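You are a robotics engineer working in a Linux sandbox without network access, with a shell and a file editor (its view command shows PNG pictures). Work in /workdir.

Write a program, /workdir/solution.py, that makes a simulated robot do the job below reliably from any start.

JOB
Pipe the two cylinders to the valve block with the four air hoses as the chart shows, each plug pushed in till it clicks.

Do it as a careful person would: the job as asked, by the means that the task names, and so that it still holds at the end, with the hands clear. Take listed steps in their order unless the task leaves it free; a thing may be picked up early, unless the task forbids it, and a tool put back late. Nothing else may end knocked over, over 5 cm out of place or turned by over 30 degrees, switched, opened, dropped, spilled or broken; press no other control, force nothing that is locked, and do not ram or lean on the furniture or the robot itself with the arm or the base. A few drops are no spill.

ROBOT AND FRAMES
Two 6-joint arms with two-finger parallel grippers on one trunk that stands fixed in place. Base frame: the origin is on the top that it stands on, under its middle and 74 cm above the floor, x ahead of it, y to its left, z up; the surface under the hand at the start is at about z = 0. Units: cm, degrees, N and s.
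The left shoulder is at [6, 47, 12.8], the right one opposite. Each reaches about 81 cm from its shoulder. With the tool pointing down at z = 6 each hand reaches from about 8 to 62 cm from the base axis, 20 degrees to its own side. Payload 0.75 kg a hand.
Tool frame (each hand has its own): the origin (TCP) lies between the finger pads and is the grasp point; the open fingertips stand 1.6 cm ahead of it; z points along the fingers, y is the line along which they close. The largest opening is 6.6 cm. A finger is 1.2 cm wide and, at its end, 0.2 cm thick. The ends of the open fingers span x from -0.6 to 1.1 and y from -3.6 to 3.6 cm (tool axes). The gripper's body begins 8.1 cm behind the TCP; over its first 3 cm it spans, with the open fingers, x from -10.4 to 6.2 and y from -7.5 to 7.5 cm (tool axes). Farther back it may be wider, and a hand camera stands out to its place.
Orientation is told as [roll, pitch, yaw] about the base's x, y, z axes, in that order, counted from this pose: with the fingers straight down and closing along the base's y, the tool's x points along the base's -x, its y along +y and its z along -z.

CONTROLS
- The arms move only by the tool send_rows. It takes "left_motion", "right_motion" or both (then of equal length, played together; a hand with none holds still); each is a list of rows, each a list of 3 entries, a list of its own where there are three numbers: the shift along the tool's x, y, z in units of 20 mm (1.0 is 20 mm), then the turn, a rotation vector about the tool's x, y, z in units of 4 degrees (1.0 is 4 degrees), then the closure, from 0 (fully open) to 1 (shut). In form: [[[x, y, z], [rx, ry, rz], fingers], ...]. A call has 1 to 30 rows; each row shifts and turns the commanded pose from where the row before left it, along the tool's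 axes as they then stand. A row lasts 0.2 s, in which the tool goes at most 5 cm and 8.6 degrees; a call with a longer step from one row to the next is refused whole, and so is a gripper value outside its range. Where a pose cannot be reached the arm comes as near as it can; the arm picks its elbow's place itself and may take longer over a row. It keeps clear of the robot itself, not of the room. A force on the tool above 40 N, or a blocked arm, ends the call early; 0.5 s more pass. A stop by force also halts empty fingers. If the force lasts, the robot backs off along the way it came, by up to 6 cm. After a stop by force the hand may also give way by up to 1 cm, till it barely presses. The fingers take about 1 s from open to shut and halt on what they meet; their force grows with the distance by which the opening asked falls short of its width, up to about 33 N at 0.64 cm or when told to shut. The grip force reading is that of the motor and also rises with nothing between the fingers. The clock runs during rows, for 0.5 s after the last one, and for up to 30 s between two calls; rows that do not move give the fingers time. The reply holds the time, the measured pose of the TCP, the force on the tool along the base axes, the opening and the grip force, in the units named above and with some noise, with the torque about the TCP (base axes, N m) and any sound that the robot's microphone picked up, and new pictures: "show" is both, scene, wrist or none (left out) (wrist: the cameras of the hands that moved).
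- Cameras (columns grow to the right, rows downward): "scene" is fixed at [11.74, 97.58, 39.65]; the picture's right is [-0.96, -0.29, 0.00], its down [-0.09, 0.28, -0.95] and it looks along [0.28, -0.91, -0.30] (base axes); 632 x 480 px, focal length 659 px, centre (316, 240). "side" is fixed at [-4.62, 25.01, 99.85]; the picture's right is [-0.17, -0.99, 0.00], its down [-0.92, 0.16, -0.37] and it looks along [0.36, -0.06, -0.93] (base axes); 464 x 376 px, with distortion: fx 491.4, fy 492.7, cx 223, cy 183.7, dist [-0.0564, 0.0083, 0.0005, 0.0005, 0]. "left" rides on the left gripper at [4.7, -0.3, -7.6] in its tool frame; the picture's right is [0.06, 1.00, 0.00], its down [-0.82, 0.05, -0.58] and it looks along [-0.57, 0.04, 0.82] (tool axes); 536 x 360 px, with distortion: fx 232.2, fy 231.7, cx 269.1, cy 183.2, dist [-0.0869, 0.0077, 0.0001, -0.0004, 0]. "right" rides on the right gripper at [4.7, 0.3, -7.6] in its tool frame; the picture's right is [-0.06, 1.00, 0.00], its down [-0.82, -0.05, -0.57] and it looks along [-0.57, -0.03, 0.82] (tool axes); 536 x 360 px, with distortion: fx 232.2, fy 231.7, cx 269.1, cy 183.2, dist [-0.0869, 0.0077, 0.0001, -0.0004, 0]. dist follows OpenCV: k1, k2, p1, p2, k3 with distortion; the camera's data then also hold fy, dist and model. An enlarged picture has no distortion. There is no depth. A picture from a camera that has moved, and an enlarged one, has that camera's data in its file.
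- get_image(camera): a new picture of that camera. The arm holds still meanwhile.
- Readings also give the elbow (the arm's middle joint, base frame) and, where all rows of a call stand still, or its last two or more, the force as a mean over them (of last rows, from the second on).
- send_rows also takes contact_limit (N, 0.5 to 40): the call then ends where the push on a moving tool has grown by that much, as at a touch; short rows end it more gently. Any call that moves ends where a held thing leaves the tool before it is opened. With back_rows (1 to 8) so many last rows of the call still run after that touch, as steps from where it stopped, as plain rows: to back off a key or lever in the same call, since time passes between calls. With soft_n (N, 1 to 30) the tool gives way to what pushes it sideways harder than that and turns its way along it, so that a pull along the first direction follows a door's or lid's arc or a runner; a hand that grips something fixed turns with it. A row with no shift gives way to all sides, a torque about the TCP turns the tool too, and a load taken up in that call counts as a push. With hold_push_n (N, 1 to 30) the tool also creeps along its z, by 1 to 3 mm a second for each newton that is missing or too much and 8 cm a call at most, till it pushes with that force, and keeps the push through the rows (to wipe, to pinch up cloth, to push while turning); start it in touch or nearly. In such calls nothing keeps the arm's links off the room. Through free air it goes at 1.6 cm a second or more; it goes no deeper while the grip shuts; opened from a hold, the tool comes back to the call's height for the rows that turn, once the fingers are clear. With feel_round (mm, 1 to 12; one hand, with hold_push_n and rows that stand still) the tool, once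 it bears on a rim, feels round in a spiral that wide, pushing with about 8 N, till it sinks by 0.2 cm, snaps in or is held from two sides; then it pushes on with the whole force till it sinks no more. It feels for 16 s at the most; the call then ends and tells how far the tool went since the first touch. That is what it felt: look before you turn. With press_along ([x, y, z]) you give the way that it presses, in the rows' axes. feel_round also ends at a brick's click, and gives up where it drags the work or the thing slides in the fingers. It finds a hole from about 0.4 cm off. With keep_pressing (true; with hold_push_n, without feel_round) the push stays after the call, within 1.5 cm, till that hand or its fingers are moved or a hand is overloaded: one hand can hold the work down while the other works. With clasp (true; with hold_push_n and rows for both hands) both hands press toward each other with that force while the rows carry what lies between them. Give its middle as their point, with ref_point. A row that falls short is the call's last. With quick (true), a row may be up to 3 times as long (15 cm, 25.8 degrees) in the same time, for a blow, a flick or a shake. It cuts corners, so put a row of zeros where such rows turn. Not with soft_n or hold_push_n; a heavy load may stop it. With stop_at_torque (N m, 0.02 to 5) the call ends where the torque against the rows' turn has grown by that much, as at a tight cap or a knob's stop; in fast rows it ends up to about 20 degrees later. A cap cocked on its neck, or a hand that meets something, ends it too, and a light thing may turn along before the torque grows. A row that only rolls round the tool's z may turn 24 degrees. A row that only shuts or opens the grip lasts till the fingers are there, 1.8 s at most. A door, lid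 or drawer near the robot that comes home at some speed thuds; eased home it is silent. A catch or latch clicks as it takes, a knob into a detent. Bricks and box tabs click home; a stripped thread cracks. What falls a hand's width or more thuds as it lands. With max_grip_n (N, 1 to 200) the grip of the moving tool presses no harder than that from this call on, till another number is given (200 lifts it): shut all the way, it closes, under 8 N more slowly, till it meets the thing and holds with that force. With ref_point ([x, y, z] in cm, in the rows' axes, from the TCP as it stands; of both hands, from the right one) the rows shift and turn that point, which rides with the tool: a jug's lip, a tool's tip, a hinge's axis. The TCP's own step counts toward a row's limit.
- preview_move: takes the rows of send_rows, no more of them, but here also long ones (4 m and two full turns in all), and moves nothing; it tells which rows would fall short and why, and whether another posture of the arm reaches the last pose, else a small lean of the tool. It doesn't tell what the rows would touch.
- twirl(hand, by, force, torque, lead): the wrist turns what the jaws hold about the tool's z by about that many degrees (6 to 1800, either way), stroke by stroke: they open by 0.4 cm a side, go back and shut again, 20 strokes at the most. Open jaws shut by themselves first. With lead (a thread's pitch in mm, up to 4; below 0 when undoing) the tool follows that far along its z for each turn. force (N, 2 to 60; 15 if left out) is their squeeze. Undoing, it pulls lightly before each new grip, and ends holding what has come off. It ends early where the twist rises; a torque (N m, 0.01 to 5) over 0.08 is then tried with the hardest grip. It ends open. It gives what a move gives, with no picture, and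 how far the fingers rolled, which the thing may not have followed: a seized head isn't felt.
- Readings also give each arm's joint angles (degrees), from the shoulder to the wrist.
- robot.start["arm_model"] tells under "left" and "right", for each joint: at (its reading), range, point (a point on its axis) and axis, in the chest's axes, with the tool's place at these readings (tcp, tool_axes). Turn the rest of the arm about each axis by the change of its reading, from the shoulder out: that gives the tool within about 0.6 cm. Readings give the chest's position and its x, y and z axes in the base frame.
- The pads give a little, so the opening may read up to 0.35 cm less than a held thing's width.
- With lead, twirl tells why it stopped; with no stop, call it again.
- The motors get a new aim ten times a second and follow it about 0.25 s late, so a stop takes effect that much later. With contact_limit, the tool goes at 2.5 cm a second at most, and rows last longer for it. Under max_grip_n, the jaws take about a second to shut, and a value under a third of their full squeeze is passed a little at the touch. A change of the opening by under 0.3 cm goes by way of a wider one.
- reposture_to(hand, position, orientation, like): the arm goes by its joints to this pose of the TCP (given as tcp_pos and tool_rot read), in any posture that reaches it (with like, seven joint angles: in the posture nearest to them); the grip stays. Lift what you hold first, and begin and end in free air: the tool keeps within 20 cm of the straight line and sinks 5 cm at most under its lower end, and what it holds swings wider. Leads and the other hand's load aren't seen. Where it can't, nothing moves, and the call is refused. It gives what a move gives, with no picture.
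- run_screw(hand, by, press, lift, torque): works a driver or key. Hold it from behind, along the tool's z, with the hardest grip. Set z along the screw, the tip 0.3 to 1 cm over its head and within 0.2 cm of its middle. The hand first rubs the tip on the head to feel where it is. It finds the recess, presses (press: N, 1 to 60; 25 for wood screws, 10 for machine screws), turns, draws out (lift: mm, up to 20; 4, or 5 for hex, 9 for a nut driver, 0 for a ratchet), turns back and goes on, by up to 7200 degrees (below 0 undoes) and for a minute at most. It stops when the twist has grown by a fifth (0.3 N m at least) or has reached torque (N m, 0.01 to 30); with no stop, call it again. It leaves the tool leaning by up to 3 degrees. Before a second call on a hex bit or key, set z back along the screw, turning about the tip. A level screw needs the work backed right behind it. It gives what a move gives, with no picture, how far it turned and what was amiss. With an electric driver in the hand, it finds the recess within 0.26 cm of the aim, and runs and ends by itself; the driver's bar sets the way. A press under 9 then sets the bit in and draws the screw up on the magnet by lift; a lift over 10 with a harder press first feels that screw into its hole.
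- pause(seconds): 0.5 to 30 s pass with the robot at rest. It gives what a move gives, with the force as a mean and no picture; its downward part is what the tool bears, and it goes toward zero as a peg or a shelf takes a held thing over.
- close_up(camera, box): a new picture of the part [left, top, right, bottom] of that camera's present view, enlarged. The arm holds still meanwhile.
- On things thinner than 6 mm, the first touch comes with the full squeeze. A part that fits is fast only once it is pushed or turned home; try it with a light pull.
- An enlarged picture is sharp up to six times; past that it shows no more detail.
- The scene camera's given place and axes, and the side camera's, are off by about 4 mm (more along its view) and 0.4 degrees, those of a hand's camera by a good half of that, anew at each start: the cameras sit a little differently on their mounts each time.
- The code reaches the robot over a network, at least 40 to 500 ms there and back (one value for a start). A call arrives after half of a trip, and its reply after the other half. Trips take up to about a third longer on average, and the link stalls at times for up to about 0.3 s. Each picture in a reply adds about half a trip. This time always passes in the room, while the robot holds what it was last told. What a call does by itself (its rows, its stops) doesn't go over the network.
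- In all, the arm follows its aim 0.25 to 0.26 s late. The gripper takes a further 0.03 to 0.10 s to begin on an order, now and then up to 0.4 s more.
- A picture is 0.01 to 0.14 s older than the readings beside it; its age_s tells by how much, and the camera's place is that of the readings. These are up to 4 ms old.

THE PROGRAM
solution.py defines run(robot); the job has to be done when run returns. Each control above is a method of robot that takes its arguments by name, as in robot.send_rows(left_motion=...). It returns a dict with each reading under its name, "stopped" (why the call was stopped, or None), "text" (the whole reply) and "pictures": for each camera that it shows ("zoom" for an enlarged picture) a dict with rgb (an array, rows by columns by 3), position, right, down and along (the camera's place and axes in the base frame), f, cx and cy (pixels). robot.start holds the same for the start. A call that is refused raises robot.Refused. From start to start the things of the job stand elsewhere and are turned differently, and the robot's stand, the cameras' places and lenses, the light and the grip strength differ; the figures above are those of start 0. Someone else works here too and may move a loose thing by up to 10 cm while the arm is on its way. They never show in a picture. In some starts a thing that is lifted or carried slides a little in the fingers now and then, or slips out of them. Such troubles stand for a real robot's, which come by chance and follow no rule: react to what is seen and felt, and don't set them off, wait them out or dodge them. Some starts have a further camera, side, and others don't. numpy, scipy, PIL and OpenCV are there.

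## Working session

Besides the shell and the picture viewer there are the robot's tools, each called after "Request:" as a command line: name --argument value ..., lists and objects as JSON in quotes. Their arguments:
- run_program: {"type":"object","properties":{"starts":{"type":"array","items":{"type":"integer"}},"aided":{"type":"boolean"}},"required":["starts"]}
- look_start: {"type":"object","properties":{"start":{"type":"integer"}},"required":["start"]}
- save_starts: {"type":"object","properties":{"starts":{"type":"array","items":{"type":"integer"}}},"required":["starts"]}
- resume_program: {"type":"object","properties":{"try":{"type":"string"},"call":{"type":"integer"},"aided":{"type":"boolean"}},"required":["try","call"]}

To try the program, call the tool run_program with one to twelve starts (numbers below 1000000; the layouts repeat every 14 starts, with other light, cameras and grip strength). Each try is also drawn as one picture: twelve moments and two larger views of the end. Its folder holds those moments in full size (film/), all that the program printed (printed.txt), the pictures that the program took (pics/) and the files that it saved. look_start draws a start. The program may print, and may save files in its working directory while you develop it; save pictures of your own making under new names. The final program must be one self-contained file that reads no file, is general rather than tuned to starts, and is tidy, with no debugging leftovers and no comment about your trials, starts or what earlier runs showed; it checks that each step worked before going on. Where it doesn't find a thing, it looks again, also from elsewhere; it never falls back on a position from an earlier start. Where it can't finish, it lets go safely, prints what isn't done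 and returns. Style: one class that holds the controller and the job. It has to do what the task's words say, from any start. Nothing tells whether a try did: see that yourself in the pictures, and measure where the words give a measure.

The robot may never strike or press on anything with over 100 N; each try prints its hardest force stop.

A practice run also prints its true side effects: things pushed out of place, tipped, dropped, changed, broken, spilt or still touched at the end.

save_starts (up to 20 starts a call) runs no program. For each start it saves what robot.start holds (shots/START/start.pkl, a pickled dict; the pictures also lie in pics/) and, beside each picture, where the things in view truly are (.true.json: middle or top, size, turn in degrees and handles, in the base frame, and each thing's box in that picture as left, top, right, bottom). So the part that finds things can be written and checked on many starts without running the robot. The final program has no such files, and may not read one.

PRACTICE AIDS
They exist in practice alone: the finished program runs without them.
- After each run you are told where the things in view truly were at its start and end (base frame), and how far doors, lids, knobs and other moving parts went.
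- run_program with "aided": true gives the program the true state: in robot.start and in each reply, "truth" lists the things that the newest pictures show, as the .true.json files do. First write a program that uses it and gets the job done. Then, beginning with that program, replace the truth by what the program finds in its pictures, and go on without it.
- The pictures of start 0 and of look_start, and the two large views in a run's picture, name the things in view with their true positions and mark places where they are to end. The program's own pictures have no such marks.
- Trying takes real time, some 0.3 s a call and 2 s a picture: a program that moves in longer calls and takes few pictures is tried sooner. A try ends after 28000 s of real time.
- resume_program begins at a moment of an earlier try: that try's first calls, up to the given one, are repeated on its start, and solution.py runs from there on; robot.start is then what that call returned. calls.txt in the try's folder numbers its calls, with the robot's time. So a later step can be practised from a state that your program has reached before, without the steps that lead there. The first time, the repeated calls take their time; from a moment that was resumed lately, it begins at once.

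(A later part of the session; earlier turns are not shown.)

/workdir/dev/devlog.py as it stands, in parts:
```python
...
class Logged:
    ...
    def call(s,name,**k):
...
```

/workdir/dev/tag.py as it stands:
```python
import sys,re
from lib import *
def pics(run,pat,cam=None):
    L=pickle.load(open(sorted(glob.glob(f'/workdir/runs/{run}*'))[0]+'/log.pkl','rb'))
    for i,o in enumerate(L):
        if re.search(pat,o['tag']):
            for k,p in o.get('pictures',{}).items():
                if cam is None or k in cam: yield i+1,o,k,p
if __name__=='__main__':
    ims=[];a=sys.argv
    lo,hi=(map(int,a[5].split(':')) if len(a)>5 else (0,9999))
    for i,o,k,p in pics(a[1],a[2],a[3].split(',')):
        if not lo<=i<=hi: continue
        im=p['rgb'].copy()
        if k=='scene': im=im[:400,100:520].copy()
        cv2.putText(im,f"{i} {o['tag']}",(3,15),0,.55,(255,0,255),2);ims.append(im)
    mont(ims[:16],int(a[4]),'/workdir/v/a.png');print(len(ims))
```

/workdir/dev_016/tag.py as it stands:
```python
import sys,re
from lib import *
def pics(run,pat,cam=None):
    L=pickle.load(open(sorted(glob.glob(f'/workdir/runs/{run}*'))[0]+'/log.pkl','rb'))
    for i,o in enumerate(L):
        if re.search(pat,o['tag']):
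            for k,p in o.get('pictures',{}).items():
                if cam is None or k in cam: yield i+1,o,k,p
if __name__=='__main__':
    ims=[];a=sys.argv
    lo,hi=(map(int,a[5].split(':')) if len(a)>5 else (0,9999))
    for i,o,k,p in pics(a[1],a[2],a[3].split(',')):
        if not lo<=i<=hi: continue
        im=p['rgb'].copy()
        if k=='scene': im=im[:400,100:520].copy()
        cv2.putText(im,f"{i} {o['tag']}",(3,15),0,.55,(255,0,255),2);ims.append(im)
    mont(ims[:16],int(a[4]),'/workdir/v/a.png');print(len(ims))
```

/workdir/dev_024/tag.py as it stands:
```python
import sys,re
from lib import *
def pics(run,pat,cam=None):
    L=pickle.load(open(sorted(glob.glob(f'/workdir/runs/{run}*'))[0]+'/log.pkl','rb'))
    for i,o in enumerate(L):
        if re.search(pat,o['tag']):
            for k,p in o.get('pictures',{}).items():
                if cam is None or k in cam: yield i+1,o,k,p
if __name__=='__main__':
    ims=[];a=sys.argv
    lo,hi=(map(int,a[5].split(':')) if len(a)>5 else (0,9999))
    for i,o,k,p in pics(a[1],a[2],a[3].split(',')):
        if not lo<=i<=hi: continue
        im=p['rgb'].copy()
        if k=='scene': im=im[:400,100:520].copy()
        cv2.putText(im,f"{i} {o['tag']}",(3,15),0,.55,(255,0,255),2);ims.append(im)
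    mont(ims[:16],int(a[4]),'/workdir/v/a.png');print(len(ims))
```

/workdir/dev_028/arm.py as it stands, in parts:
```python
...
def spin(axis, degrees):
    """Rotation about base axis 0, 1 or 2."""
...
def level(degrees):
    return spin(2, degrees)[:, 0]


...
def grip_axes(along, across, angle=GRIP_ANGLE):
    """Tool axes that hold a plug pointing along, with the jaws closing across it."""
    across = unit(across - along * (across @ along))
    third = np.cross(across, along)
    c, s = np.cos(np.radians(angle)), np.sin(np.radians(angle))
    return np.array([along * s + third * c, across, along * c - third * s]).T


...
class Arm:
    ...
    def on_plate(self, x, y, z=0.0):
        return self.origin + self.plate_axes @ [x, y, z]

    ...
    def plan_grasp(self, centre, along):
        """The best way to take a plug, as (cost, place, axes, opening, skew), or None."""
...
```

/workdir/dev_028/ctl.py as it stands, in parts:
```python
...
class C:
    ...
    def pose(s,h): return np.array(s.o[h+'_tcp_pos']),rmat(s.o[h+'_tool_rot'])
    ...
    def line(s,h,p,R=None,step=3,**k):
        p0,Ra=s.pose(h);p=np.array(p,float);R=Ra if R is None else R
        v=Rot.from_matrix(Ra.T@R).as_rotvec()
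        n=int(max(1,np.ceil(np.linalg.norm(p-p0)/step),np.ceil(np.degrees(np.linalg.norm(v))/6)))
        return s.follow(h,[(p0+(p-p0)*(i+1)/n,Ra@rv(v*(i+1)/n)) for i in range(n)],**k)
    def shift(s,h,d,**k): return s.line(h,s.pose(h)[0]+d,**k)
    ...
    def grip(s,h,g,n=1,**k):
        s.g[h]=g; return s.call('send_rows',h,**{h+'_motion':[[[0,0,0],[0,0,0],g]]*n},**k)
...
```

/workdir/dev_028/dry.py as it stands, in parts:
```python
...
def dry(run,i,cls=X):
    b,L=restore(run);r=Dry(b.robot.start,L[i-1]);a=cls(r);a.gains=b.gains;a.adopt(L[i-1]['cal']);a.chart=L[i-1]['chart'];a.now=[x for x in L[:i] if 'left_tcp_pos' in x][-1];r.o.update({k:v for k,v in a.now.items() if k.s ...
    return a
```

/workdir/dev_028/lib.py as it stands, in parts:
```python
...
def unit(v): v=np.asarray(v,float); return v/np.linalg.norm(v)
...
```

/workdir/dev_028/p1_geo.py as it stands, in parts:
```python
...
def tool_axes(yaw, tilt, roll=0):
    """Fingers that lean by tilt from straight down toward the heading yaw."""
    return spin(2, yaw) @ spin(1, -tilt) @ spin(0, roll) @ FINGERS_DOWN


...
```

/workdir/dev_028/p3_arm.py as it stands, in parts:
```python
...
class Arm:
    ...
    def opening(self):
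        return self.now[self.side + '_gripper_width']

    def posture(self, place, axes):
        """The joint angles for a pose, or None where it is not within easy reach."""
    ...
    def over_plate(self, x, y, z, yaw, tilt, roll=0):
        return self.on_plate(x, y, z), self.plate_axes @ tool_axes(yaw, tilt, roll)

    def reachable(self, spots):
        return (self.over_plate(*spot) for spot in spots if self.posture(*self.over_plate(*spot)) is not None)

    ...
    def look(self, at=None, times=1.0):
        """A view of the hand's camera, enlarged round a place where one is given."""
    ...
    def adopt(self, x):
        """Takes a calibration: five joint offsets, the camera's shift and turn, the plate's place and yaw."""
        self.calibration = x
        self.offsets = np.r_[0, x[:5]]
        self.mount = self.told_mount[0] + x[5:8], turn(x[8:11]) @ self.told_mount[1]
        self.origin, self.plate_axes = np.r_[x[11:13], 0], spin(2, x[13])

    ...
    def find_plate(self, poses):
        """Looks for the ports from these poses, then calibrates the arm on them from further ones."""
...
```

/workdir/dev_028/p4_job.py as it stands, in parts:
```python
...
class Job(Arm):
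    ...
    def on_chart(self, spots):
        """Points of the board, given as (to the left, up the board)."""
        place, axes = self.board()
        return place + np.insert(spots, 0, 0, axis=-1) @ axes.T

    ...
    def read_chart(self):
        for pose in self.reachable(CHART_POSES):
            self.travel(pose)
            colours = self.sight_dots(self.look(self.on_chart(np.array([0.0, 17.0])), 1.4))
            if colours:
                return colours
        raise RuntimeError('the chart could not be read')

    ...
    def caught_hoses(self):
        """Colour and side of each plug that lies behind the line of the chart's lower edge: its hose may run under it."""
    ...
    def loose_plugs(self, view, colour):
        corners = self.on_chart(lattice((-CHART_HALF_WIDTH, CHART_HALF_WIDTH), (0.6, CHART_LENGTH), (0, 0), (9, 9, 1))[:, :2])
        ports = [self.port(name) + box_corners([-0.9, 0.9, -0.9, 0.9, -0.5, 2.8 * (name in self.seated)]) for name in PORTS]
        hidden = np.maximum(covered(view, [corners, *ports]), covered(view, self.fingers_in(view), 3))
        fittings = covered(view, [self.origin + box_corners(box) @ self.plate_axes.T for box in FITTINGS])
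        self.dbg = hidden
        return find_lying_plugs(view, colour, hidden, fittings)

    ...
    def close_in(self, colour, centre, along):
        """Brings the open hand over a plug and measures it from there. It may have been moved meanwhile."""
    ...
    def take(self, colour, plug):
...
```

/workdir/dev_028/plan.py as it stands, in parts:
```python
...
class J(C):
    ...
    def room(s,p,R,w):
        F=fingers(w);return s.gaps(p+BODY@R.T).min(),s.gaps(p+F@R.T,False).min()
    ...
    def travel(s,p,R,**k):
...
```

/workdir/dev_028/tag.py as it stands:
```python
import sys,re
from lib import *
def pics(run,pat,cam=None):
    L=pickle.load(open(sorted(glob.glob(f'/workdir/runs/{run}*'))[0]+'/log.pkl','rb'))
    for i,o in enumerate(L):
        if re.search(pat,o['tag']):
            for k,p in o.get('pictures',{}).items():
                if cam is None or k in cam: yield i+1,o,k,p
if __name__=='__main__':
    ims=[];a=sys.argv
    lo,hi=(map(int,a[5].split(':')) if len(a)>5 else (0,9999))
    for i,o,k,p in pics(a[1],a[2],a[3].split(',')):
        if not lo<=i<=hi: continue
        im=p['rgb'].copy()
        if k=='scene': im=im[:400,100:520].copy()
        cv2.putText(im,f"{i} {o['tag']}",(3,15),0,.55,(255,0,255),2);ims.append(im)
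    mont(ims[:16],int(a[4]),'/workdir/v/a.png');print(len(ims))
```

Request:
run_program --starts '[0,11,10,5,9,3]' --aided true

```text
start 0: the program ran to its end; ended at 110 s after 63 calls; force stops 0; side effects: none; picture: runs/029_start0/film.png
truly, at the start (base frame, cm): blue air hose middle [42.6, 6.4, 0.3]; blue hose plug middle [43.2, 27.4, 0.6], turned 179.0 degrees; blue hose plug middle [42.2, -14.5, 0.6], turned 0.0 degrees; yellow air hose middle [38.0, 21.1, 0.3]; yellow hose plug middle [39.2, 42.0, 0.6], turned -4.0 degrees; yellow hose plug middle [36.8, 0.2, 0.6], turned 177.0 degrees; red air hose middle [48.9, 21.5, 0.4]; red hose plug middle [51.7, 42.2, 0.7], turned -12.0 degrees; red hose plug middle [46.3, 0.8, 0.6], turned 175.0 degrees; black air hose middle [41.3, 12.7, 0.5]; black hose plug middle [40.7, 33.6, 0.6], turned -180.0 degrees; black hose plug middle [45.4, -7.7, 0.6], turned 19.0 degrees; air line chart middle [58.2, 15.1, 13.3], turned -90.0 degrees; plug-in relay middle [31.8, -22.8, 2.0], turned -90.0 degrees; red fuse middle [25.8, -22.8, 1.9], turned -90.0 degrees; terminal plug middle [19.8, -26.0, 1.7], turned -90.0 degrees
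truly, at the end (base frame, cm): blue air hose middle [42.7, 6.4, 0.3]; blue hose plug middle [43.2, 27.4, 0.7], turned 179.0 degrees; blue hose plug middle [42.3, -14.5, 0.7], turned 0.0 degrees; yellow air hose middle [38.0, 21.1, 0.3]; yellow hose plug middle [39.2, 42.0, 0.6], turned -4.0 degrees; yellow hose plug middle [36.8, 0.2, 0.6], turned 177.0 degrees; red air hose middle [47.4, 58.5, -3.4]; red hose plug middle [49.8, 63.7, -9.7], turned -16.0 degrees; red hose plug middle [45.7, 58.9, -16.0], turned 84.0 degrees; black air hose middle [41.3, 12.7, 0.5]; black hose plug middle [40.7, 33.6, 0.6], turned -180.0 degrees; black hose plug middle [45.4, -7.7, 0.6], turned 19.0 degrees; air line chart middle [55.1, 38.1, 13.3], turned -96.0 degrees; plug-in relay middle [31.8, -22.8, 2.0], turned -90.0 degrees; main board middle [43.8, -30.0, 2.5], turned -90.0 degrees; plug-in relay middle [31.8, -27.6, 2.0], turned -90.0 degrees

start 11: the program ran to its end; ended at 103 s after 73 calls; force stops 0; side effects: none; picture: runs/029_start11/film.png
truly, at the start (base frame, cm): blue air hose middle [44.1, 6.8, 0.3]; blue hose plug middle [43.0, 27.7, 0.6], turned -177.0 degrees; blue hose plug middle [45.4, -14.2, 0.6], turned 3.0 degrees; yellow air hose middle [35.5, 14.9, 1.4]; yellow hose plug middle [31.8, 35.0, 1.9], turned -104.0 degrees; yellow hose plug middle [36.7, -5.9, 0.6], turned 0.0 degrees; red air hose middle [47.6, 21.4, 0.4]; red hose plug middle [50.2, 42.2, 0.7], turned -16.0 degrees; red hose plug middle [45.5, 0.7, 0.7], turned 173.0 degrees; black air hose middle [38.0, 23.2, 0.3]; black hose plug middle [36.0, 44.1, 0.6], turned -171.0 degrees; black hose plug middle [40.0, 2.3, 0.6], turned 5.0 degrees; plug-in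 relay middle [31.8, -22.8, 2.0], turned -90.0 degrees; red fuse middle [25.8, -22.8, 1.9], turned -90.0 degrees; terminal plug middle [19.8, -26.0, 1.7], turned -90.0 degrees; plug-in relay middle [31.8, -27.6, 2.0], turned -90.0 degrees
truly, at the end (base frame, cm): blue air hose middle [42.2, 10.9, 0.3]; blue hose plug middle [43.3, 31.9, 0.7], turned 1.0 degrees; blue hose plug middle [40.3, -10.0, 0.7], turned -5.0 degrees; yellow air hose middle [35.5, 14.9, 1.4]; yellow hose plug middle [31.8, 35.0, 1.9], turned -104.0 degrees; yellow hose plug middle [36.7, -5.9, 0.6], turned 0.0 degrees; red air hose middle [50.7, 53.7, -2.8]; red hose plug middle [62.9, 52.9, 0.7], turned -86.0 degrees; red hose plug middle [49.3, 58.6, -17.0], turned 108.0 degrees; black air hose middle [38.0, 23.2, 0.3]; black hose plug middle [36.0, 44.1, 0.6], turned -171.0 degrees; black hose plug middle [40.0, 2.3, 0.6], turned 5.0 degrees; air line chart middle [57.4, 31.2, 13.3], turned -93.0 degrees; plug-in relay middle [31.8, -22.8, 2.0], turned -90.0 degrees; main board middle [43.8, -30.0, 2.5], turned -90.0 degrees; plug-in relay middle [31.8, -27.6, 2.0], turned -90.0 degrees

start 10: the program ran to its end; ended at 99 s after 63 calls; force stops 0; side effects: none; picture: runs/029_start10/film.png
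truly, at the start (base frame, cm): blue air hose middle [47.8, 4.8, 0.3]; blue hose plug middle [47.9, 25.8, 0.6], turned 179.0 degrees; blue hose plug middle [47.9, -16.2, 0.6], turned 0.0 degrees; yellow air hose middle [42.2, 22.7, 0.3]; yellow hose plug middle [47.0, 43.0, 0.6], turned -11.0 degrees; yellow hose plug middle [39.3, 2.1, 0.6], turned -178.0 degrees; red air hose middle [52.8, 20.4, 0.4]; red hose plug middle [55.3, 41.1, 0.7], turned 176.0 degrees; red hose plug middle [50.8, -0.2, 0.7], turned -4.0 degrees; black air hose middle [42.8, 23.6, 0.3]; black hose plug middle [41.9, 44.5, 0.6], turned 180.0 degrees; black hose plug middle [44.3, 2.7, 0.6], turned -4.0 degrees; red fuse middle [30.8, -22.8, 1.9], turned -90.0 degrees; plug-in relay middle [36.8, -22.8, 2.0], turned -90.0 degrees; terminal plug middle [24.8, -26.0, 1.7], turned -90.0 degrees; yellow fuse middle [30.8, -27.6, 1.9], turned -90.0 degrees
truly, at the end (base frame, cm): blue air hose middle [47.8, 4.8, 0.3]; blue hose plug middle [47.9, 25.8, 0.6], turned 179.0 degrees; blue hose plug middle [47.9, -16.2, 0.6], turned 0.0 degrees; yellow air hose middle [42.2, 22.7, 0.3]; yellow hose plug middle [47.0, 43.0, 0.6], turned -11.0 degrees; yellow hose plug middle [39.3, 2.1, 0.6], turned -178.0 degrees; red air hose middle [53.0, 57.1, -3.3]; red hose plug middle [55.1, 61.4, -8.5], turned -32.0 degrees; red hose plug middle [50.9, 59.0, -16.3], turned 67.0 degrees; black air hose middle [42.8, 23.6, 0.3]; black hose plug middle [41.9, 44.5, 0.6], turned 180.0 degrees; black hose plug middle [44.3, 2.7, 0.6], turned -4.0 degrees; air line chart middle [60.9, 35.7, 13.3], turned -95.0 degrees; plug-in relay middle [36.8, -22.8, 2.0], turned -90.0 degrees; main board middle [48.8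, -30.0, 2.5], turned -90.0 degrees; plug-in relay middle [36.8, -27.6, 2.0], turned -90.0 degrees

start 5: the program crashed; ended at 73 s after 45 calls; force stops 0; side effects: al blue hose a on the floor; al blue hose b on the floor; al chart on the floor; picture: runs/029_start5/film.png
truly, at the start (base frame, cm): blue air hose middle [47.0, 8.8, 0.4]; blue hose plug middle [42.5, 29.0, 0.6], turned -158.0 degrees; blue hose plug middle [52.3, -11.0, 0.7], turned 14.0 degrees; yellow air hose middle [36.9, 22.0, 0.3]; yellow hose plug middle [37.1, 43.0, 0.6], turned -1.0 degrees; yellow hose plug middle [36.5, 1.0, 0.6], turned 179.0 degrees; red air hose middle [46.2, 20.1, 0.3]; red hose plug middle [45.8, 41.0, 0.6], turned 2.0 degrees; red hose plug middle [46.4, -0.9, 0.6], turned -179.0 degrees; black air hose middle [40.4, 20.5, 0.3]; black hose plug middle [40.6, 41.4, 0.7], turned 179.0 degrees; black hose plug middle [40.1, -0.5, 0.7], turned -1.0 degrees; plug-in relay middle [31.8, -37.2, 2.0], turned -90.0 degrees; relay unit chassis middle [30.3, -56.0, 4.1], turned -90.0 degrees; plug-in relay middle [31.8, -32.4, 2.0], turned -90.0 degrees; power converter middle [25.8, -37.2, 1.8], turned -90.0 degrees
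truly, at the end (base frame, cm): blue air hose middle [20.9, 69.5, -49.3]; blue hose plug middle [21.3, 74.1, -68.1], turned -169.0 degrees; blue hose plug middle [25.7, 67.1, -37.0], turned 164.0 degrees; yellow air hose middle [34.3, 24.7, 0.3]; yellow hose plug middle [37.5, 45.4, 0.7], turned -15.0 degrees; yellow hose plug middle [33.9, 3.8, 0.6], turned -175.0 degrees; red air hose middle [35.6, 32.3, 0.8]; red hose plug middle [45.6, 50.0, 0.7], turned 144.0 degrees; red hose plug middle [34.9, 13.1, 0.8], turned -9.0 degrees; black air hose middle [35.6, 24.2, 0.3]; black hose plug middle [40.2, 44.5, 0.7], turned -22.0 degrees; black hose plug middle [35.3, 3.4, 0.7], turned -175.0 degrees; power converter middle [25.8, -37.2, 1.8], turned -90.0 degrees; plug-in relay middle [31.8, -37.2, 2.0], turned -90.0 degrees; logic card middle [25.8, -32.4, 2.3], turned -90.0 degrees; terminal plug middle [19.8, -34.0, 1.7], turned -90.0 degrees

Traceback (most recent call last):
  File "solution.py", line 3, in run
    def run(robot): E(robot).go()
                    ~~~~~~~~~~~^^
  File "/workdir/dev/devlog.py", line 37, in go
    try: s.run()
         ~~~~~^^
  File "/workdir/dev/exp1.py", line 13, in run
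    for p in s.swing_tail('1'): s.travel(p);s.shot()
                                ~~~~~~~~^^^
  File "/workdir/dev/p3_arm.py", line 213, in travel
    return self.follow(postures + [path[-1]])
           ~~~~~~~~~~~^^^^^^^^^^^^^^^^^^^^^^^
  File "/workdir/dev/p3_arm.py", line 129, in follow
    reply = self.send(aims, **options)
  File "/workdir/dev/p3_arm.py", line 116, in send
    raise RuntimeError(reply['stopped'])
RuntimeError: stopped in row 8 (left hand): the held thing left the tool; the commanded pose is now the measured one

start 9: the program ran to its end; ended at 77 s after 48 calls; force stops 0; side effects: al blue hose a is still touched; picture: runs/029_start9/film.png
truly, at the start (base frame, cm): blue air hose middle [51.1, 8.7, 0.3]; blue hose plug middle [48.7, 29.5, 0.6], turned -173.0 degrees; blue hose plug middle [53.6, -12.1, 0.6], turned 6.0 degrees; yellow air hose middle [39.6, 23.5, 0.3]; yellow hose plug middle [37.3, 44.3, 0.6], turned 6.0 degrees; yellow hose plug middle [41.6, 2.6, 0.6], turned -174.0 degrees; red air hose middle [47.7, 21.9, 0.3]; red hose plug middle [44.8, 42.7, 0.6], turned -171.0 degrees; red hose plug middle [49.1, 1.0, 0.6], turned -1.0 degrees; black air hose middle [47.2, 11.2, 0.3]; black hose plug middle [44.4, 32.0, 0.7], turned -173.0 degrees; black hose plug middle [49.9, -9.6, 0.7], turned 8.0 degrees; plug-in relay middle [36.8, -37.2, 2.0], turned -90.0 degrees; relay unit chassis middle [35.3, -56.0, 4.1], turned -90.0 degrees; power converter middle [30.8, -37.2, 1.8], turned -90.0 degrees; plug-in relay middle [36.8, -32.4, 2.0], turned -90.0 degrees
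truly, at the end (base frame, cm): blue air hose middle [38.8, 47.9, 10.6]; blue hose plug middle [34.4, 35.6, 20.5], turned 24.0 degrees; blue hose plug middle [39.6, 57.6, -7.3], turned 61.0 degrees; yellow air hose middle [39.6, 23.5, 0.3]; yellow hose plug middle [37.3, 44.3, 0.6], turned 6.0 degrees; yellow hose plug middle [41.6, 2.6, 0.6], turned -174.0 degrees; red air hose middle [47.6, 21.9, 0.3]; red hose plug middle [44.6, 42.7, 0.7], turned -171.0 degrees; red hose plug middle [49.1, 1.0, 0.7], turned -1.0 degrees; black air hose middle [47.2, 11.2, 0.3]; black hose plug middle [44.4, 32.0, 0.7], turned -173.0 degrees; black hose plug middle [49.9, -9.6, 0.7], turned 8.0 degrees; terminal plug middle [24.8, -34.0, 1.7], turned -90.0 degrees; power converter middle [30.8, -37.2, 1.8], turned -90.0 degrees; logic card middle [30.8, -32.4, 2.3], turned -90.0 degrees; plug-in relay middle [36.8, -37.2, 2.0], turned -90.0 degrees

start 3: the program ran to its end; ended at 80 s after 46 calls; force stops 0; side effects: al blue hose a is still touched; picture: runs/029_start3/film.png
truly, at the start (base frame, cm): blue air hose middle [45.2, 23.9, 0.3]; blue hose plug middle [48.9, 44.6, 0.6], turned 170.0 degrees; blue hose plug middle [41.8, 3.2, 0.6], turned -9.0 degrees; yellow air hose middle [36.4, 24.7, 0.3]; yellow hose plug middle [35.2, 45.6, 0.6], turned 3.0 degrees; yellow hose plug middle [37.3, 3.7, 0.6], turned -177.0 degrees; red air hose middle [44.5, 9.1, 0.4]; red hose plug middle [43.8, 30.0, 0.7], turned -159.0 degrees; red hose plug middle [43.7, -11.9, 0.6], turned -4.0 degrees; black air hose middle [41.8, 16.9, 0.3]; black hose plug middle [43.4, 37.8, 0.7], turned 175.0 degrees; black hose plug middle [40.4, -4.0, 0.7], turned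 -3.0 degrees; plug-in relay middle [31.8, -22.8, 2.0], turned -90.0 degrees; red fuse middle [25.8, -22.8, 1.9], turned -90.0 degrees; plug-in relay middle [31.8, -27.6, 2.0], turned -90.0 degrees; yellow fuse middle [25.8, -27.6, 1.9], turned -90.0 degrees
truly, at the end (base frame, cm): blue air hose middle [31.3, 48.3, 10.1]; blue hose plug middle [29.5, 35.6, 20.5], turned 23.0 degrees; blue hose plug middle [29.6, 57.2, -7.8], turned 67.0 degrees; yellow air hose middle [36.4, 24.7, 0.3]; yellow hose plug middle [35.2, 45.6, 0.6], turned 3.0 degrees; yellow hose plug middle [37.3, 3.7, 0.6], turned -177.0 degrees; red air hose middle [41.7, 11.0, 0.6]; red hose plug middle [43.4, 31.9, 0.6], turned -13.0 degrees; red hose plug middle [42.7, -9.9, 0.7], turned -172.0 degrees; black air hose middle [41.5, 16.9, 0.3]; black hose plug middle [43.1, 37.9, 0.7], turned 174.0 degrees; black hose plug middle [40.4, -4.0, 0.7], turned -3.0 degrees; power converter middle [25.8, -37.2, 1.8], turned -90.0 degrees; plug-in relay middle [31.8, -37.2, 2.0], turned -90.0 degrees; logic card middle [25.8, -32.4, 2.3], turned -90.0 degrees; terminal plug middle [19.8, -34.0, 1.7], turned -90.0 degrees
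```

```bash
cd /workdir/runs; for r in 029_start0 029_start11 029_start10; do echo == $r; awk '/> held/{f=1} f' $r/trace.txt | grep -v "PIC" | cut -c1-175 | sed "s/('red hose', //g; s/run<go //"; done; cd ../dev; python3 tag.py 029_start0 shot scene 4
```

```text
== 029_start0
    > held [-0.09  0.01 -0.04] 60.5 0.2 0.59
36 64.1 [16.03 -2.25  9.45] F [5.7, -3.7, -0.8] w 1.13   
       [[50.7, 41.5, 0.7], -9.0), [38.9, 12.3, 8.5], 128.0), ('air line', [58.2, 14.4, 13.3], -89.0)]
38 69.2 [ 25.14 -18.73  11.01] F [-3.1, -4.3, 1.4] w 0.01 R  
39 72.4 [ 29.9  -18.15   7.81] F [-8.5, -7.0, 5.8] w 0.01 R  
40 75.7 [ 30.18 -17.24   7.77] F [-13.1, -8.8, 10.2] w 0.01 R  
       [[50.5, 42.9, 0.7], 7.0), [38.8, 12.3, 8.6], 127.0), ('air line', [60.4, 15.9, 13.3], -90.0)]
42 80.5 [16.19 13.86  5.36] F [0.7, 0.6, 1.0] w 1.13   
       [[50.4, 42.9, 0.7], 7.0), [39.1, 29.3, 4.4], 14.0), ('air line', [60.4, 15.9, 13.3], -90.0)]
44 83.8 [19.85 21.95  3.82] F [5.2, -2.4, -1.1] w 1.13   
       [[50.4, 42.9, 0.7], 7.0), [43.0, 37.6, 2.9], -21.0), ('air line', [60.4, 15.9, 13.3], -90.0)]
46 86.6 [20.04 26.75  3.93] F [7.3, -7.4, -2.3] w 1.13   
       [[50.5, 43.8, 0.7], 7.0), [43.2, 42.4, 3.0], -16.0), ('air line', [60.4, 16.7, 13.3], -90.0)]
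48 89.6 [20.07 32.78  3.99] F [7.9, -9.9, -3.3] w 1.13   
       [[50.9, 47.6, 0.7], -1.0), [43.2, 48.6, 3.1], -12.0), ('air line', [60.3, 19.7, 13.3], -90.0)]
50 92.7 [19.94 40.57  4.07] F [7.4, -8.0, -2.7] w 1.13   
       [[50.8, 54.0, 0.7], -10.0), [43.0, 56.2, 3.2], -24.0), ('air line', [59.0, 24.3, 13.3], -86.0)]
52 95.3 [19.32 47.62  4.2 ] F [-3.1, -2.1, 0.5] w 1.13   
       [[42.4, 63.2, 3.4], -33.0), ('air line', [57.3, 30.4, 13.3], -91.0)]
54 97.6 [20.07 51.99  4.17] F [-4.4, -2.3, 0.6] w 1.13   
       [[43.2, 67.6, 3.4], -23.0), ('air line', [56.4, 33.6, 13.3], -93.0)]
56 100.4 [20.05 57.85  3.95] F [-3.8, -3.3, 0.1] w 1.13   
       [[43.1, 73.5, 3.2], -20.0), ('air line', [55.1, 38.1, 13.3], -96.0)]
58 102.2 [19.97 58.11  3.93] F [-3.8, -1.9, 0.3] w 3.02   
59 103.6 [19.94 58.17 11.54] F [-0.4, 0.8, -2.5] w 3.02   
60 107.4 [16.91 24.18 21.95] F [-3.8, 0.7, -2.9] w 3.02   
62 109.4 [ 28.07 -20.48  12.38] F [4.9, 5.2, -1.1] w 0.01 R  
       [[49.8, 63.7, -9.7], -16.0), [45.6, 59.8, -15.9], 83.0), ('air line', [55.1, 38.1, 13.3], -96.0)]
== 029_start11
    > held [-0.19  0.01  0.19] 64.0 0.1 0.6
46 64.6 [16.14 -2.25  9.3 ] F [5.0, -4.7, -1.0] w 1.2   
       [[49.8, 41.4, 0.7], -7.0), [38.9, 12.4, 8.0], 129.0), ('air line', [58.1, 14.5, 13.3], -89.0)]
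48 69.1 [ 25.17 -18.77  10.82] F [-3.1, -5.0, 0.7] w 0.0 R  
49 72.2 [ 30.03 -18.41   7.44] F [-8.1, -6.3, 6.1] w 0.0 R  
50 75.3 [ 30.22 -17.68   7.35] F [-17.9, -13.6, 12.1] w 0.0 R  
       [[50.3, 42.2, 0.7], 10.0), [38.8, 12.4, 8.1], 127.0), ('air line', [60.4, 15.5, 13.3], -90.0)]
52 79.1 [15.94 13.84  5.42] F [1.3, -0.4, 1.0] w 1.2   
       [[50.3, 42.2, 0.7], 10.0), [38.9, 29.3, 4.2], -101.0), ('air line', [60.4, 15.5, 13.3], -90.0)]
54 82.0 [19.83 21.96  3.95] F [5.0, -3.4, -1.2] w 1.2   
       [[50.3, 42.3, 0.7], 10.0), [43.0, 37.7, 2.7], -118.0), ('air line', [60.4, 15.5, 13.3], -90.0)]
56 84.2 [20.15 28.13  3.91] F [4.6, -2.2, -0.9] w 1.2   
       [[50.3, 42.3, 0.7], 10.0), [43.3, 43.8, 2.7], -122.0), ('air line', [60.4, 15.5, 13.3], -90.0)]
58 86.2 [20.11 33.79  3.93] F [5.8, -2.1, -1.1] w 1.2   
       [[50.3, 42.3, 0.7], 10.0), [43.3, 49.5, 2.8], -127.0), ('air line', [60.4, 15.6, 13.3], -90.0)]
60 88.7 [20.19 38.64  3.91] F [6.7, -5.3, -1.6] w 1.2   
       [[50.8, 45.2, 0.7], 4.0), [43.4, 54.4, 2.8], -130.0), ('air line', [60.4, 17.6, 13.3], -90.0)]
62 91.1 [20.29 45.2   4.04] F [-1.8, -9.0, -0.4] w 1.2   
       [[61.5, 45.1, 0.7], 155.0), [43.4, 60.9, 3.0], -127.0), ('air line', [60.3, 20.8, 13.3], -90.0)]
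64 93.4 [19.09 53.82  4.3 ] F [-3.5, -2.5, 0.4] w 1.2   
       [[62.8, 50.0, 0.8], -90.0), [42.2, 69.6, 3.3], -114.0), ('air line', [58.3, 28.1, 13.3], -91.0)]
66 95.2 [20.01 58.03  4.04] F [-3.8, -2.8, 0.6] w 1.2   
       [[62.9, 52.8, 0.7], -90.0), [43.1, 73.8, 3.1], -123.0), ('air line', [57.4, 31.2, 13.3], -93.0)]
68 96.5 [20.04 58.2   4.05] F [-5.0, -2.7, 0.1] w 2.98   
69 97.7 [20.11 58.46 11.74] F [0.4, 0.6, -2.7] w 2.98   
70 101.6 [16.98 24.21 21.72] F [-4.0, 1.5, -2.3] w 2.98   
72 103.0 [ 28.13 -20.38  12.29] F [3.9, 5.3, -1.5] w 0.0 R  
       [[62.9, 52.9, 0.7], -86.0), [46.7, 57.1, -17.0], 114.0), ('air line', [57.4, 31.2, 13.3], -93.0)]
== 029_start10
    > held [0.05 0.02 0.04] 60.2 -0.1 0.61
36 57.3 [15.82 -2.41  9.61] F [7.3, -4.0, -0.3] w 1.17   
       [[54.5, 40.8, 0.7], -5.0), [43.5, 12.1, 8.6], -55.0), ('air line', [63.1, 14.6, 13.3], -89.0)]
38 62.2 [ 24.92 -18.62  10.76] F [-4.2, -4.3, 0.4] w 0.0 R  
39 65.3 [ 28.21 -17.2    9.01] F [-21.3, -15.4, 11.0] w 0.0 R  
40 68.4 [ 28.18 -17.12   9.01] F [-9.5, -3.0, 9.5] w 0.0 R  
       [[55.7, 42.0, 0.7], 5.0), [43.4, 12.2, 8.8], -55.0), ('air line', [65.4, 16.0, 13.3], -90.0)]
42 73.0 [16.17 13.89  5.49] F [0.6, 0.6, 0.5] w 1.17   
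       [[55.6, 42.0, 0.7], 6.0), [44.0, 29.5, 4.6], -146.0), ('air line', [65.4, 16.1, 13.3], -90.0)]
44 76.0 [19.74 22.09  3.64] F [5.1, -2.7, -1.3] w 1.17   
       [[55.7, 42.1, 0.7], 6.0), [47.8, 37.9, 2.9], -167.0), ('air line', [65.4, 16.1, 13.3], -90.0)]
46 78.2 [20.14 27.97  3.99] F [5.9, -1.9, -1.5] w 1.17   
       [[55.7, 42.1, 0.7], 6.0), [48.2, 43.7, 3.2], -170.0), ('air line', [65.4, 16.1, 13.3], -90.0)]
48 80.8 [20.11 32.39  3.94] F [7.1, -8.1, -2.3] w 1.17   
       [[56.2, 43.2, 0.7], -2.0), [48.2, 48.2, 3.2], -172.0), ('air line', [65.4, 17.2, 13.3], -90.0)]
50 83.4 [20.14 38.82  3.94] F [6.5, -8.2, -2.8] w 1.16   
       [[56.3, 49.0, 0.7], -3.0), [48.2, 54.7, 3.2], -171.0), ('air line', [65.2, 20.9, 13.3], -90.0)]
52 86.2 [19.37 48.38  4.52] F [-3.6, -1.2, -0.1] w 1.16   
       [[56.4, 58.1, -0.8], -18.0), [47.4, 64.0, 3.7], -165.0), ('air line', [62.8, 28.6, 13.3], -91.0)]
54 88.0 [20.   52.09  3.95] F [-4.9, -2.2, 1.6] w 1.16   
       [[56.0, 59.5, -4.0], -18.0), [48.0, 67.7, 3.2], -169.0), ('air line', [62.1, 31.3, 13.3], -93.0)]
56 90.2 [20.14 57.81  4.09] F [-4.1, -2.3, 1.1] w 1.16   
       [[55.2, 61.1, -8.6], -30.0), [48.2, 73.4, 3.4], -170.0)]
58 91.8 [20.08 58.1   4.08] F [-4.4, -1.4, 1.2] w 2.99   
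59 93.1 [20.15 58.21 11.5 ] F [0.9, -0.5, -1.9] w 2.99   
60 96.8 [16.88 24.16 22.11] F [-4.6, 0.5, -1.7] w 2.99   
62 98.3 [ 25.82 -20.38  13.73] F [5.1, 6.7, -2.3] w 0.0 R  
       [[55.1, 61.4, -8.6], -32.0), [52.1, 60.3, -16.3], 65.0), ('air line', [60.9, 35.7, 13.3], -95.0)]
11
```

View /workdir/v/a.png

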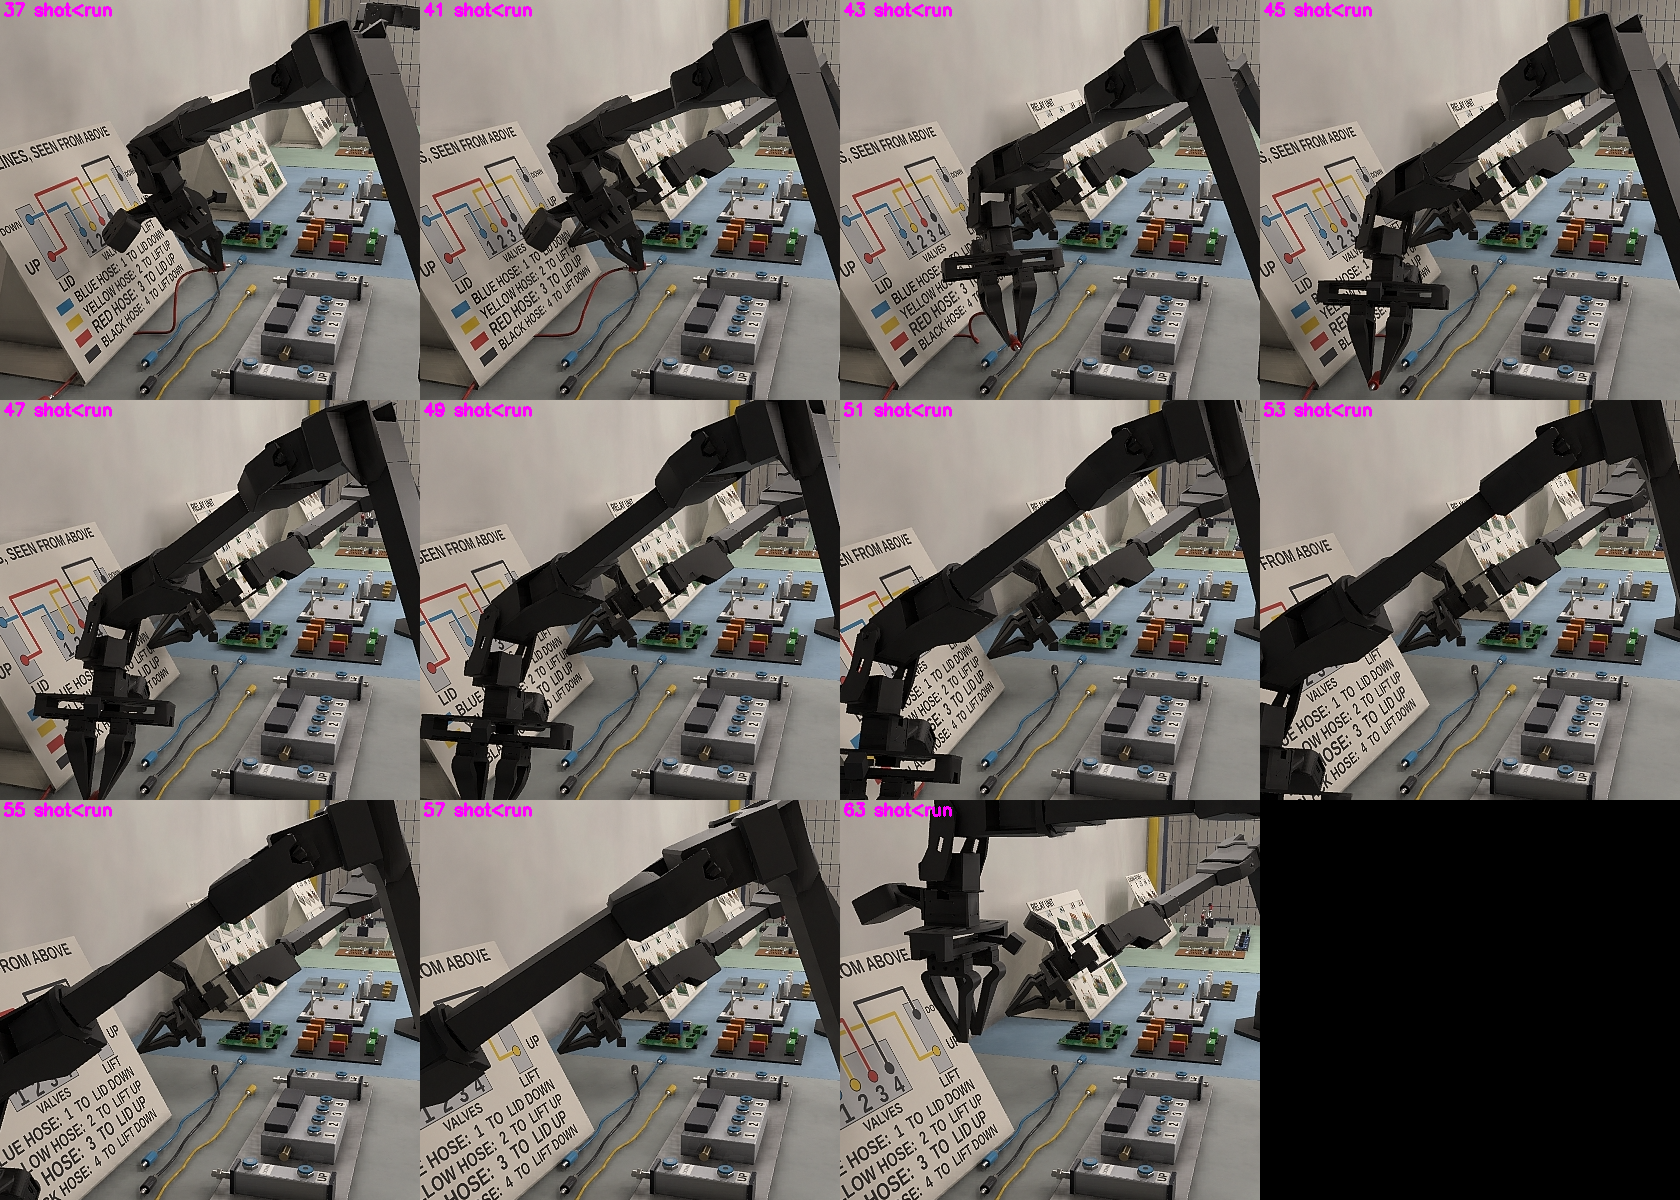

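```bash
cd /workdir; grep -n "helper" -B3 -A10 dev_024/p4_job.py | sed -n 1,90p; grep -v "creep\|set_down" runs/023_start10/printed.txt | tail -30 | cut -c1-170
```

```text
401-        self.insert(name, self.rise() if colour in self.seated.values() else self.swing_tail(name))
402-
403-    def prepare(self):
404:        self.helper = type(self)(self.robot, 'right')
405:        self.helper.line(*RIGHT_REST)
406-        self.find_plate((np.array([x, y, 30.0]), FINGERS_DOWN)
407-                        for x, y in ((22, 17), (28, 17), (17, 20), (24, 27), (26, 7), (34, 17)))
408-        self.wanted = self.read_chart()
409-        self.caught = self.caught_hoses()
410-        if self.caught:
411:            self.helper.adopt(np.r_[np.zeros(11), self.calibration[11:]])
412:            self.helper.chart = self.chart
413:            self.helper.find_plate(self.helper.reachable(((0, -13, 27, 10, 5, 15), (3, -10, 24, 10, 0, 35), (-2, -10, 28, 20, 0, 25))))
414:            self.helper.travel(RIGHT_REST)
415-
416-    def run(self):
417-        self.prepare()
418-        for name in ORDER:
419-            for _ in range(3):
420-                try:
421-                    self.connect(name)
422-                    break
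423-                except RuntimeError as trouble:
424-                    self.note('TROUBLE', trouble)
    > edge black 0.85 [20.02 20.88  0.65]
    > edge black 0.67 [ -8.88 -12.9    0.65]
    > edge black 0.58 [-10.42  11.78   0.65]
    > edge blue 1.11 [-5.33 10.71  0.65]
    > edge red 1.2 [ 2.05 25.91  0.65]
    > edge red 0.74 [ 1.81 22.4   0.65]
    > edge red 0.62 [-0.46  6.12  0.65]
    > edge yellow 1.11 [-6.07 28.01  0.65]
24 find_plate<prepare 43.2 [ 2.82 -9.71 23.19] F [-5.6, -7.2, -4.0] w 6.59 R  
25 PIC find_plate<prepare ('yellow', array([ 11. , -12.9,   0.6]), 90)  
Traceback (most recent call last):
  File "solution.py", line 3, in run
    def run(robot): E(robot).go()
                    ~~~~~~~~~~~^^
  File "/workdir/dev/devlog.py", line 37, in go
    try: s.run()
         ~~~~~^^
  File "/workdir/dev/exp1.py", line 16, in run
    s.prepare()
    ~~~~~~~~~^^
  File "/workdir/dev/p4_job.py", line 413, in prepare
    self.helper.find_plate(self.helper.reachable(((0, -13, 27, 10, 5, 15), (3, -10, 24, 10, 0, 35), (-2, -10, 28, 20, 0, 25))))
    ~~~~~~~~~~~~~~~~~~~~~~^^^^^^^^^^^^^^^^^^^^^^^^^^^^^^^^^^^^^^^^^^^^^^^^^^^^^^^^^^^^^^^^^^^^^^^^^^^^^^^^^^^^^^^^^^^^^^^^^^^^^
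  File "/workdir/dev/p3_arm.py", line 328, in find_plate
    raise RuntimeError('the plate was not found')
RuntimeError: the plate was not found
```

```bash
cd /workdir/dev; cat > exp1.py <<'E'
from devlog import *
class E(X):
    MAXT=1
    def shot(s):
        r=s.call('get_image',camera='scene');print('      ',[(t['centre'],t['yaw']) for t in r.get('truth') or [] if t['name'] in(s.col+' hose plug','air line chart')],s.now['right_tcp_pos'],s.now['right_ft_force'],s.now['left_ft_force'])
    def steady(h,y,yaw,side):
        ax=h.plate_axes@tool_axes(yaw,55);t=h.on_chart(np.array([y,9]))
        h.closure=1.;h.travel((t-ax[:,2]*9+UP*5,ax),(t-ax[:,2]*5,ax),arches=(0,))
        for push,bias in((12,.05),(27,.28),(27,.28)):
            h.call('send_rows',**{h.side+'_motion':[[[0,0,0],[0,0,0],1]]*14},hold_push_n=push,keep_pressing=True,press_along=(ax.T@h.plate_axes@unit([.8,-bias*side,-.6])).tolist())
    def run(s):
        h=type(s)(s.robot,'right');h.line(*RIGHT_REST)
        s.find_plate((np.array([x, y, 30.0]), FINGERS_DOWN) for x, y in ((22, 17), (28, 17), (17, 20), (24, 27), (26, 7), (34, 17)))
        s.wanted=s.read_chart()
        caught=s.caught_hoses();print(caught)
        h.adopt(np.r_[np.zeros(11), s.calibration[11:]]);h.chart=s.chart
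        if ('red',1) not in caught:
            h.col=s.col='blue'
            h.find_plate(h.reachable(((0, -13, 27, 10, 5, 15), (3, -10, 24, 10, 0, 35), (-2, -10, 28, 20, 0, 25))))
            h.travel(h.over_plate(20,-27,20,20,10))
            c=[p for p in h.loose_plugs(h.look(),'blue') if p[0]>.8 and p[2][1]<0];print(c)
            plug=h.close_in('blue',*c[0][1:])
            s.steady(6.,-20,-1);s.shot()
            h.shift=lambda by,**k:Arm.shift(h,by/4,**k)
            h.take('blue',plug);h.shot()
            for k in range(7):
                try: Arm.shift(h,[-1,-2,0],step=.5)
                except RuntimeError as e: print(e)
                h.shot()
            h.grip(3);Arm.shift(h,UP*8);h.travel(h.over_plate(20,-22,20,20,10));h.look();s.shift(UP*4-s.pose()[1][:,2]*8);s.shot()
            return
        s.col='red'
        s.travel(s.over_plate(14,4,27,0,0))
        c=[p for p in s.loose_plugs(s.look(),'red') if p[0]>.8 and p[2][1]<0]
        plug=s.close_in('red',*c[0][1:]);s.take('red',plug)
        p,R=s.pose();ax=s.plate_axes@grip_axes(level(125),np.cross(level(125),UP))
        s.travel((s.on_plate(17,-2,9),s.plate_axes@spin(2,-60)@s.plate_axes.T@R),(s.on_plate(17,14,5),ax),arches=(0,));s.shot()
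        h.steady(-13.,20,1);s.shot()
        for y in range(24,62,4):
            try: s.line(s.on_plate(23,y,4),s.plate_axes@grip_axes(level(95),np.cross(level(95),UP)),step=1.)
            except RuntimeError as e: print(e)
            s.shot()
            if s.opening()<.3: break
        s.travel((s.on_plate(18,28,6),s.pose()[1]),arches=(0,))
        s.grip(3);s.shift(UP*8);s.travel(s.over_plate(17,24,22,0,0));s.look();h.shift(UP*4-h.pose()[1][:,2]*8);s.shot()
E
python3 - <<'E'
from dry import *
from exp1 import E
s=dry('028_start5',25,E);h=E(s.robot,'right');h.adopt(np.r_[np.zeros(11), s.calibration[11:]]);h.chart=s.chart
ax=s.plate_axes@tool_axes(-20,55);t=s.on_chart(np.array([6.,9]))
for p in (t-ax[:,2]*9+UP*5,t-ax[:,2]*5,t-ax[:,2]*1.6+[2,0,0]): print(s.posture(p,ax),s.room(p,ax,0))
print(h.posture(*h.over_plate(20,-27,20,20,10)),h.posture(*h.over_plate(20,-22,20,20,10)))
print(h.plan_grasp(h.on_plate(29,-26.2,.65),level(-76)))
s=dry('028_start10',23,E)
for y in(24,28,60): p=(s.on_plate(23,y,4),s.plate_axes@grip_axes(level(95),np.cross(level(95),UP)));print(s.posture(*p),s.room(*p,1.2))
E
```

```text
None (14.583580728878227, 9.55790137269459)
None (9.80546848611534, 3.1635147651280695)
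None (5.250815452237484, -1.7966469212677005)
[-45.03  20.13  68.44   4.48  82.48 -26.74] [-49.    29.29  53.79   5.05  88.29 -30.24]
namespace(cost=5.700793917622348, place=array([ 50.14, -12.49,   1.68]), axes=array([[ 0.68, -0.55,  0.48],
       [-0.54, -0.82, -0.18],
       [ 0.5 , -0.14, -0.86]]), opening=3.6799999999999997, skew=42, angle=60)
[ 19.71  38.51  73.55 -27.    82.86 -57.3 ] (-0.07121230473310813, 2.0780610584698707)
[ 15.4   36.08  78.   -28.28  79.23 -59.9 ] (1.0322305273806147, 2.813903125714564)
[-21.53  38.4   73.77 -32.66  63.21 -91.67] (6.247818472546173, 33.940325306392154)
```

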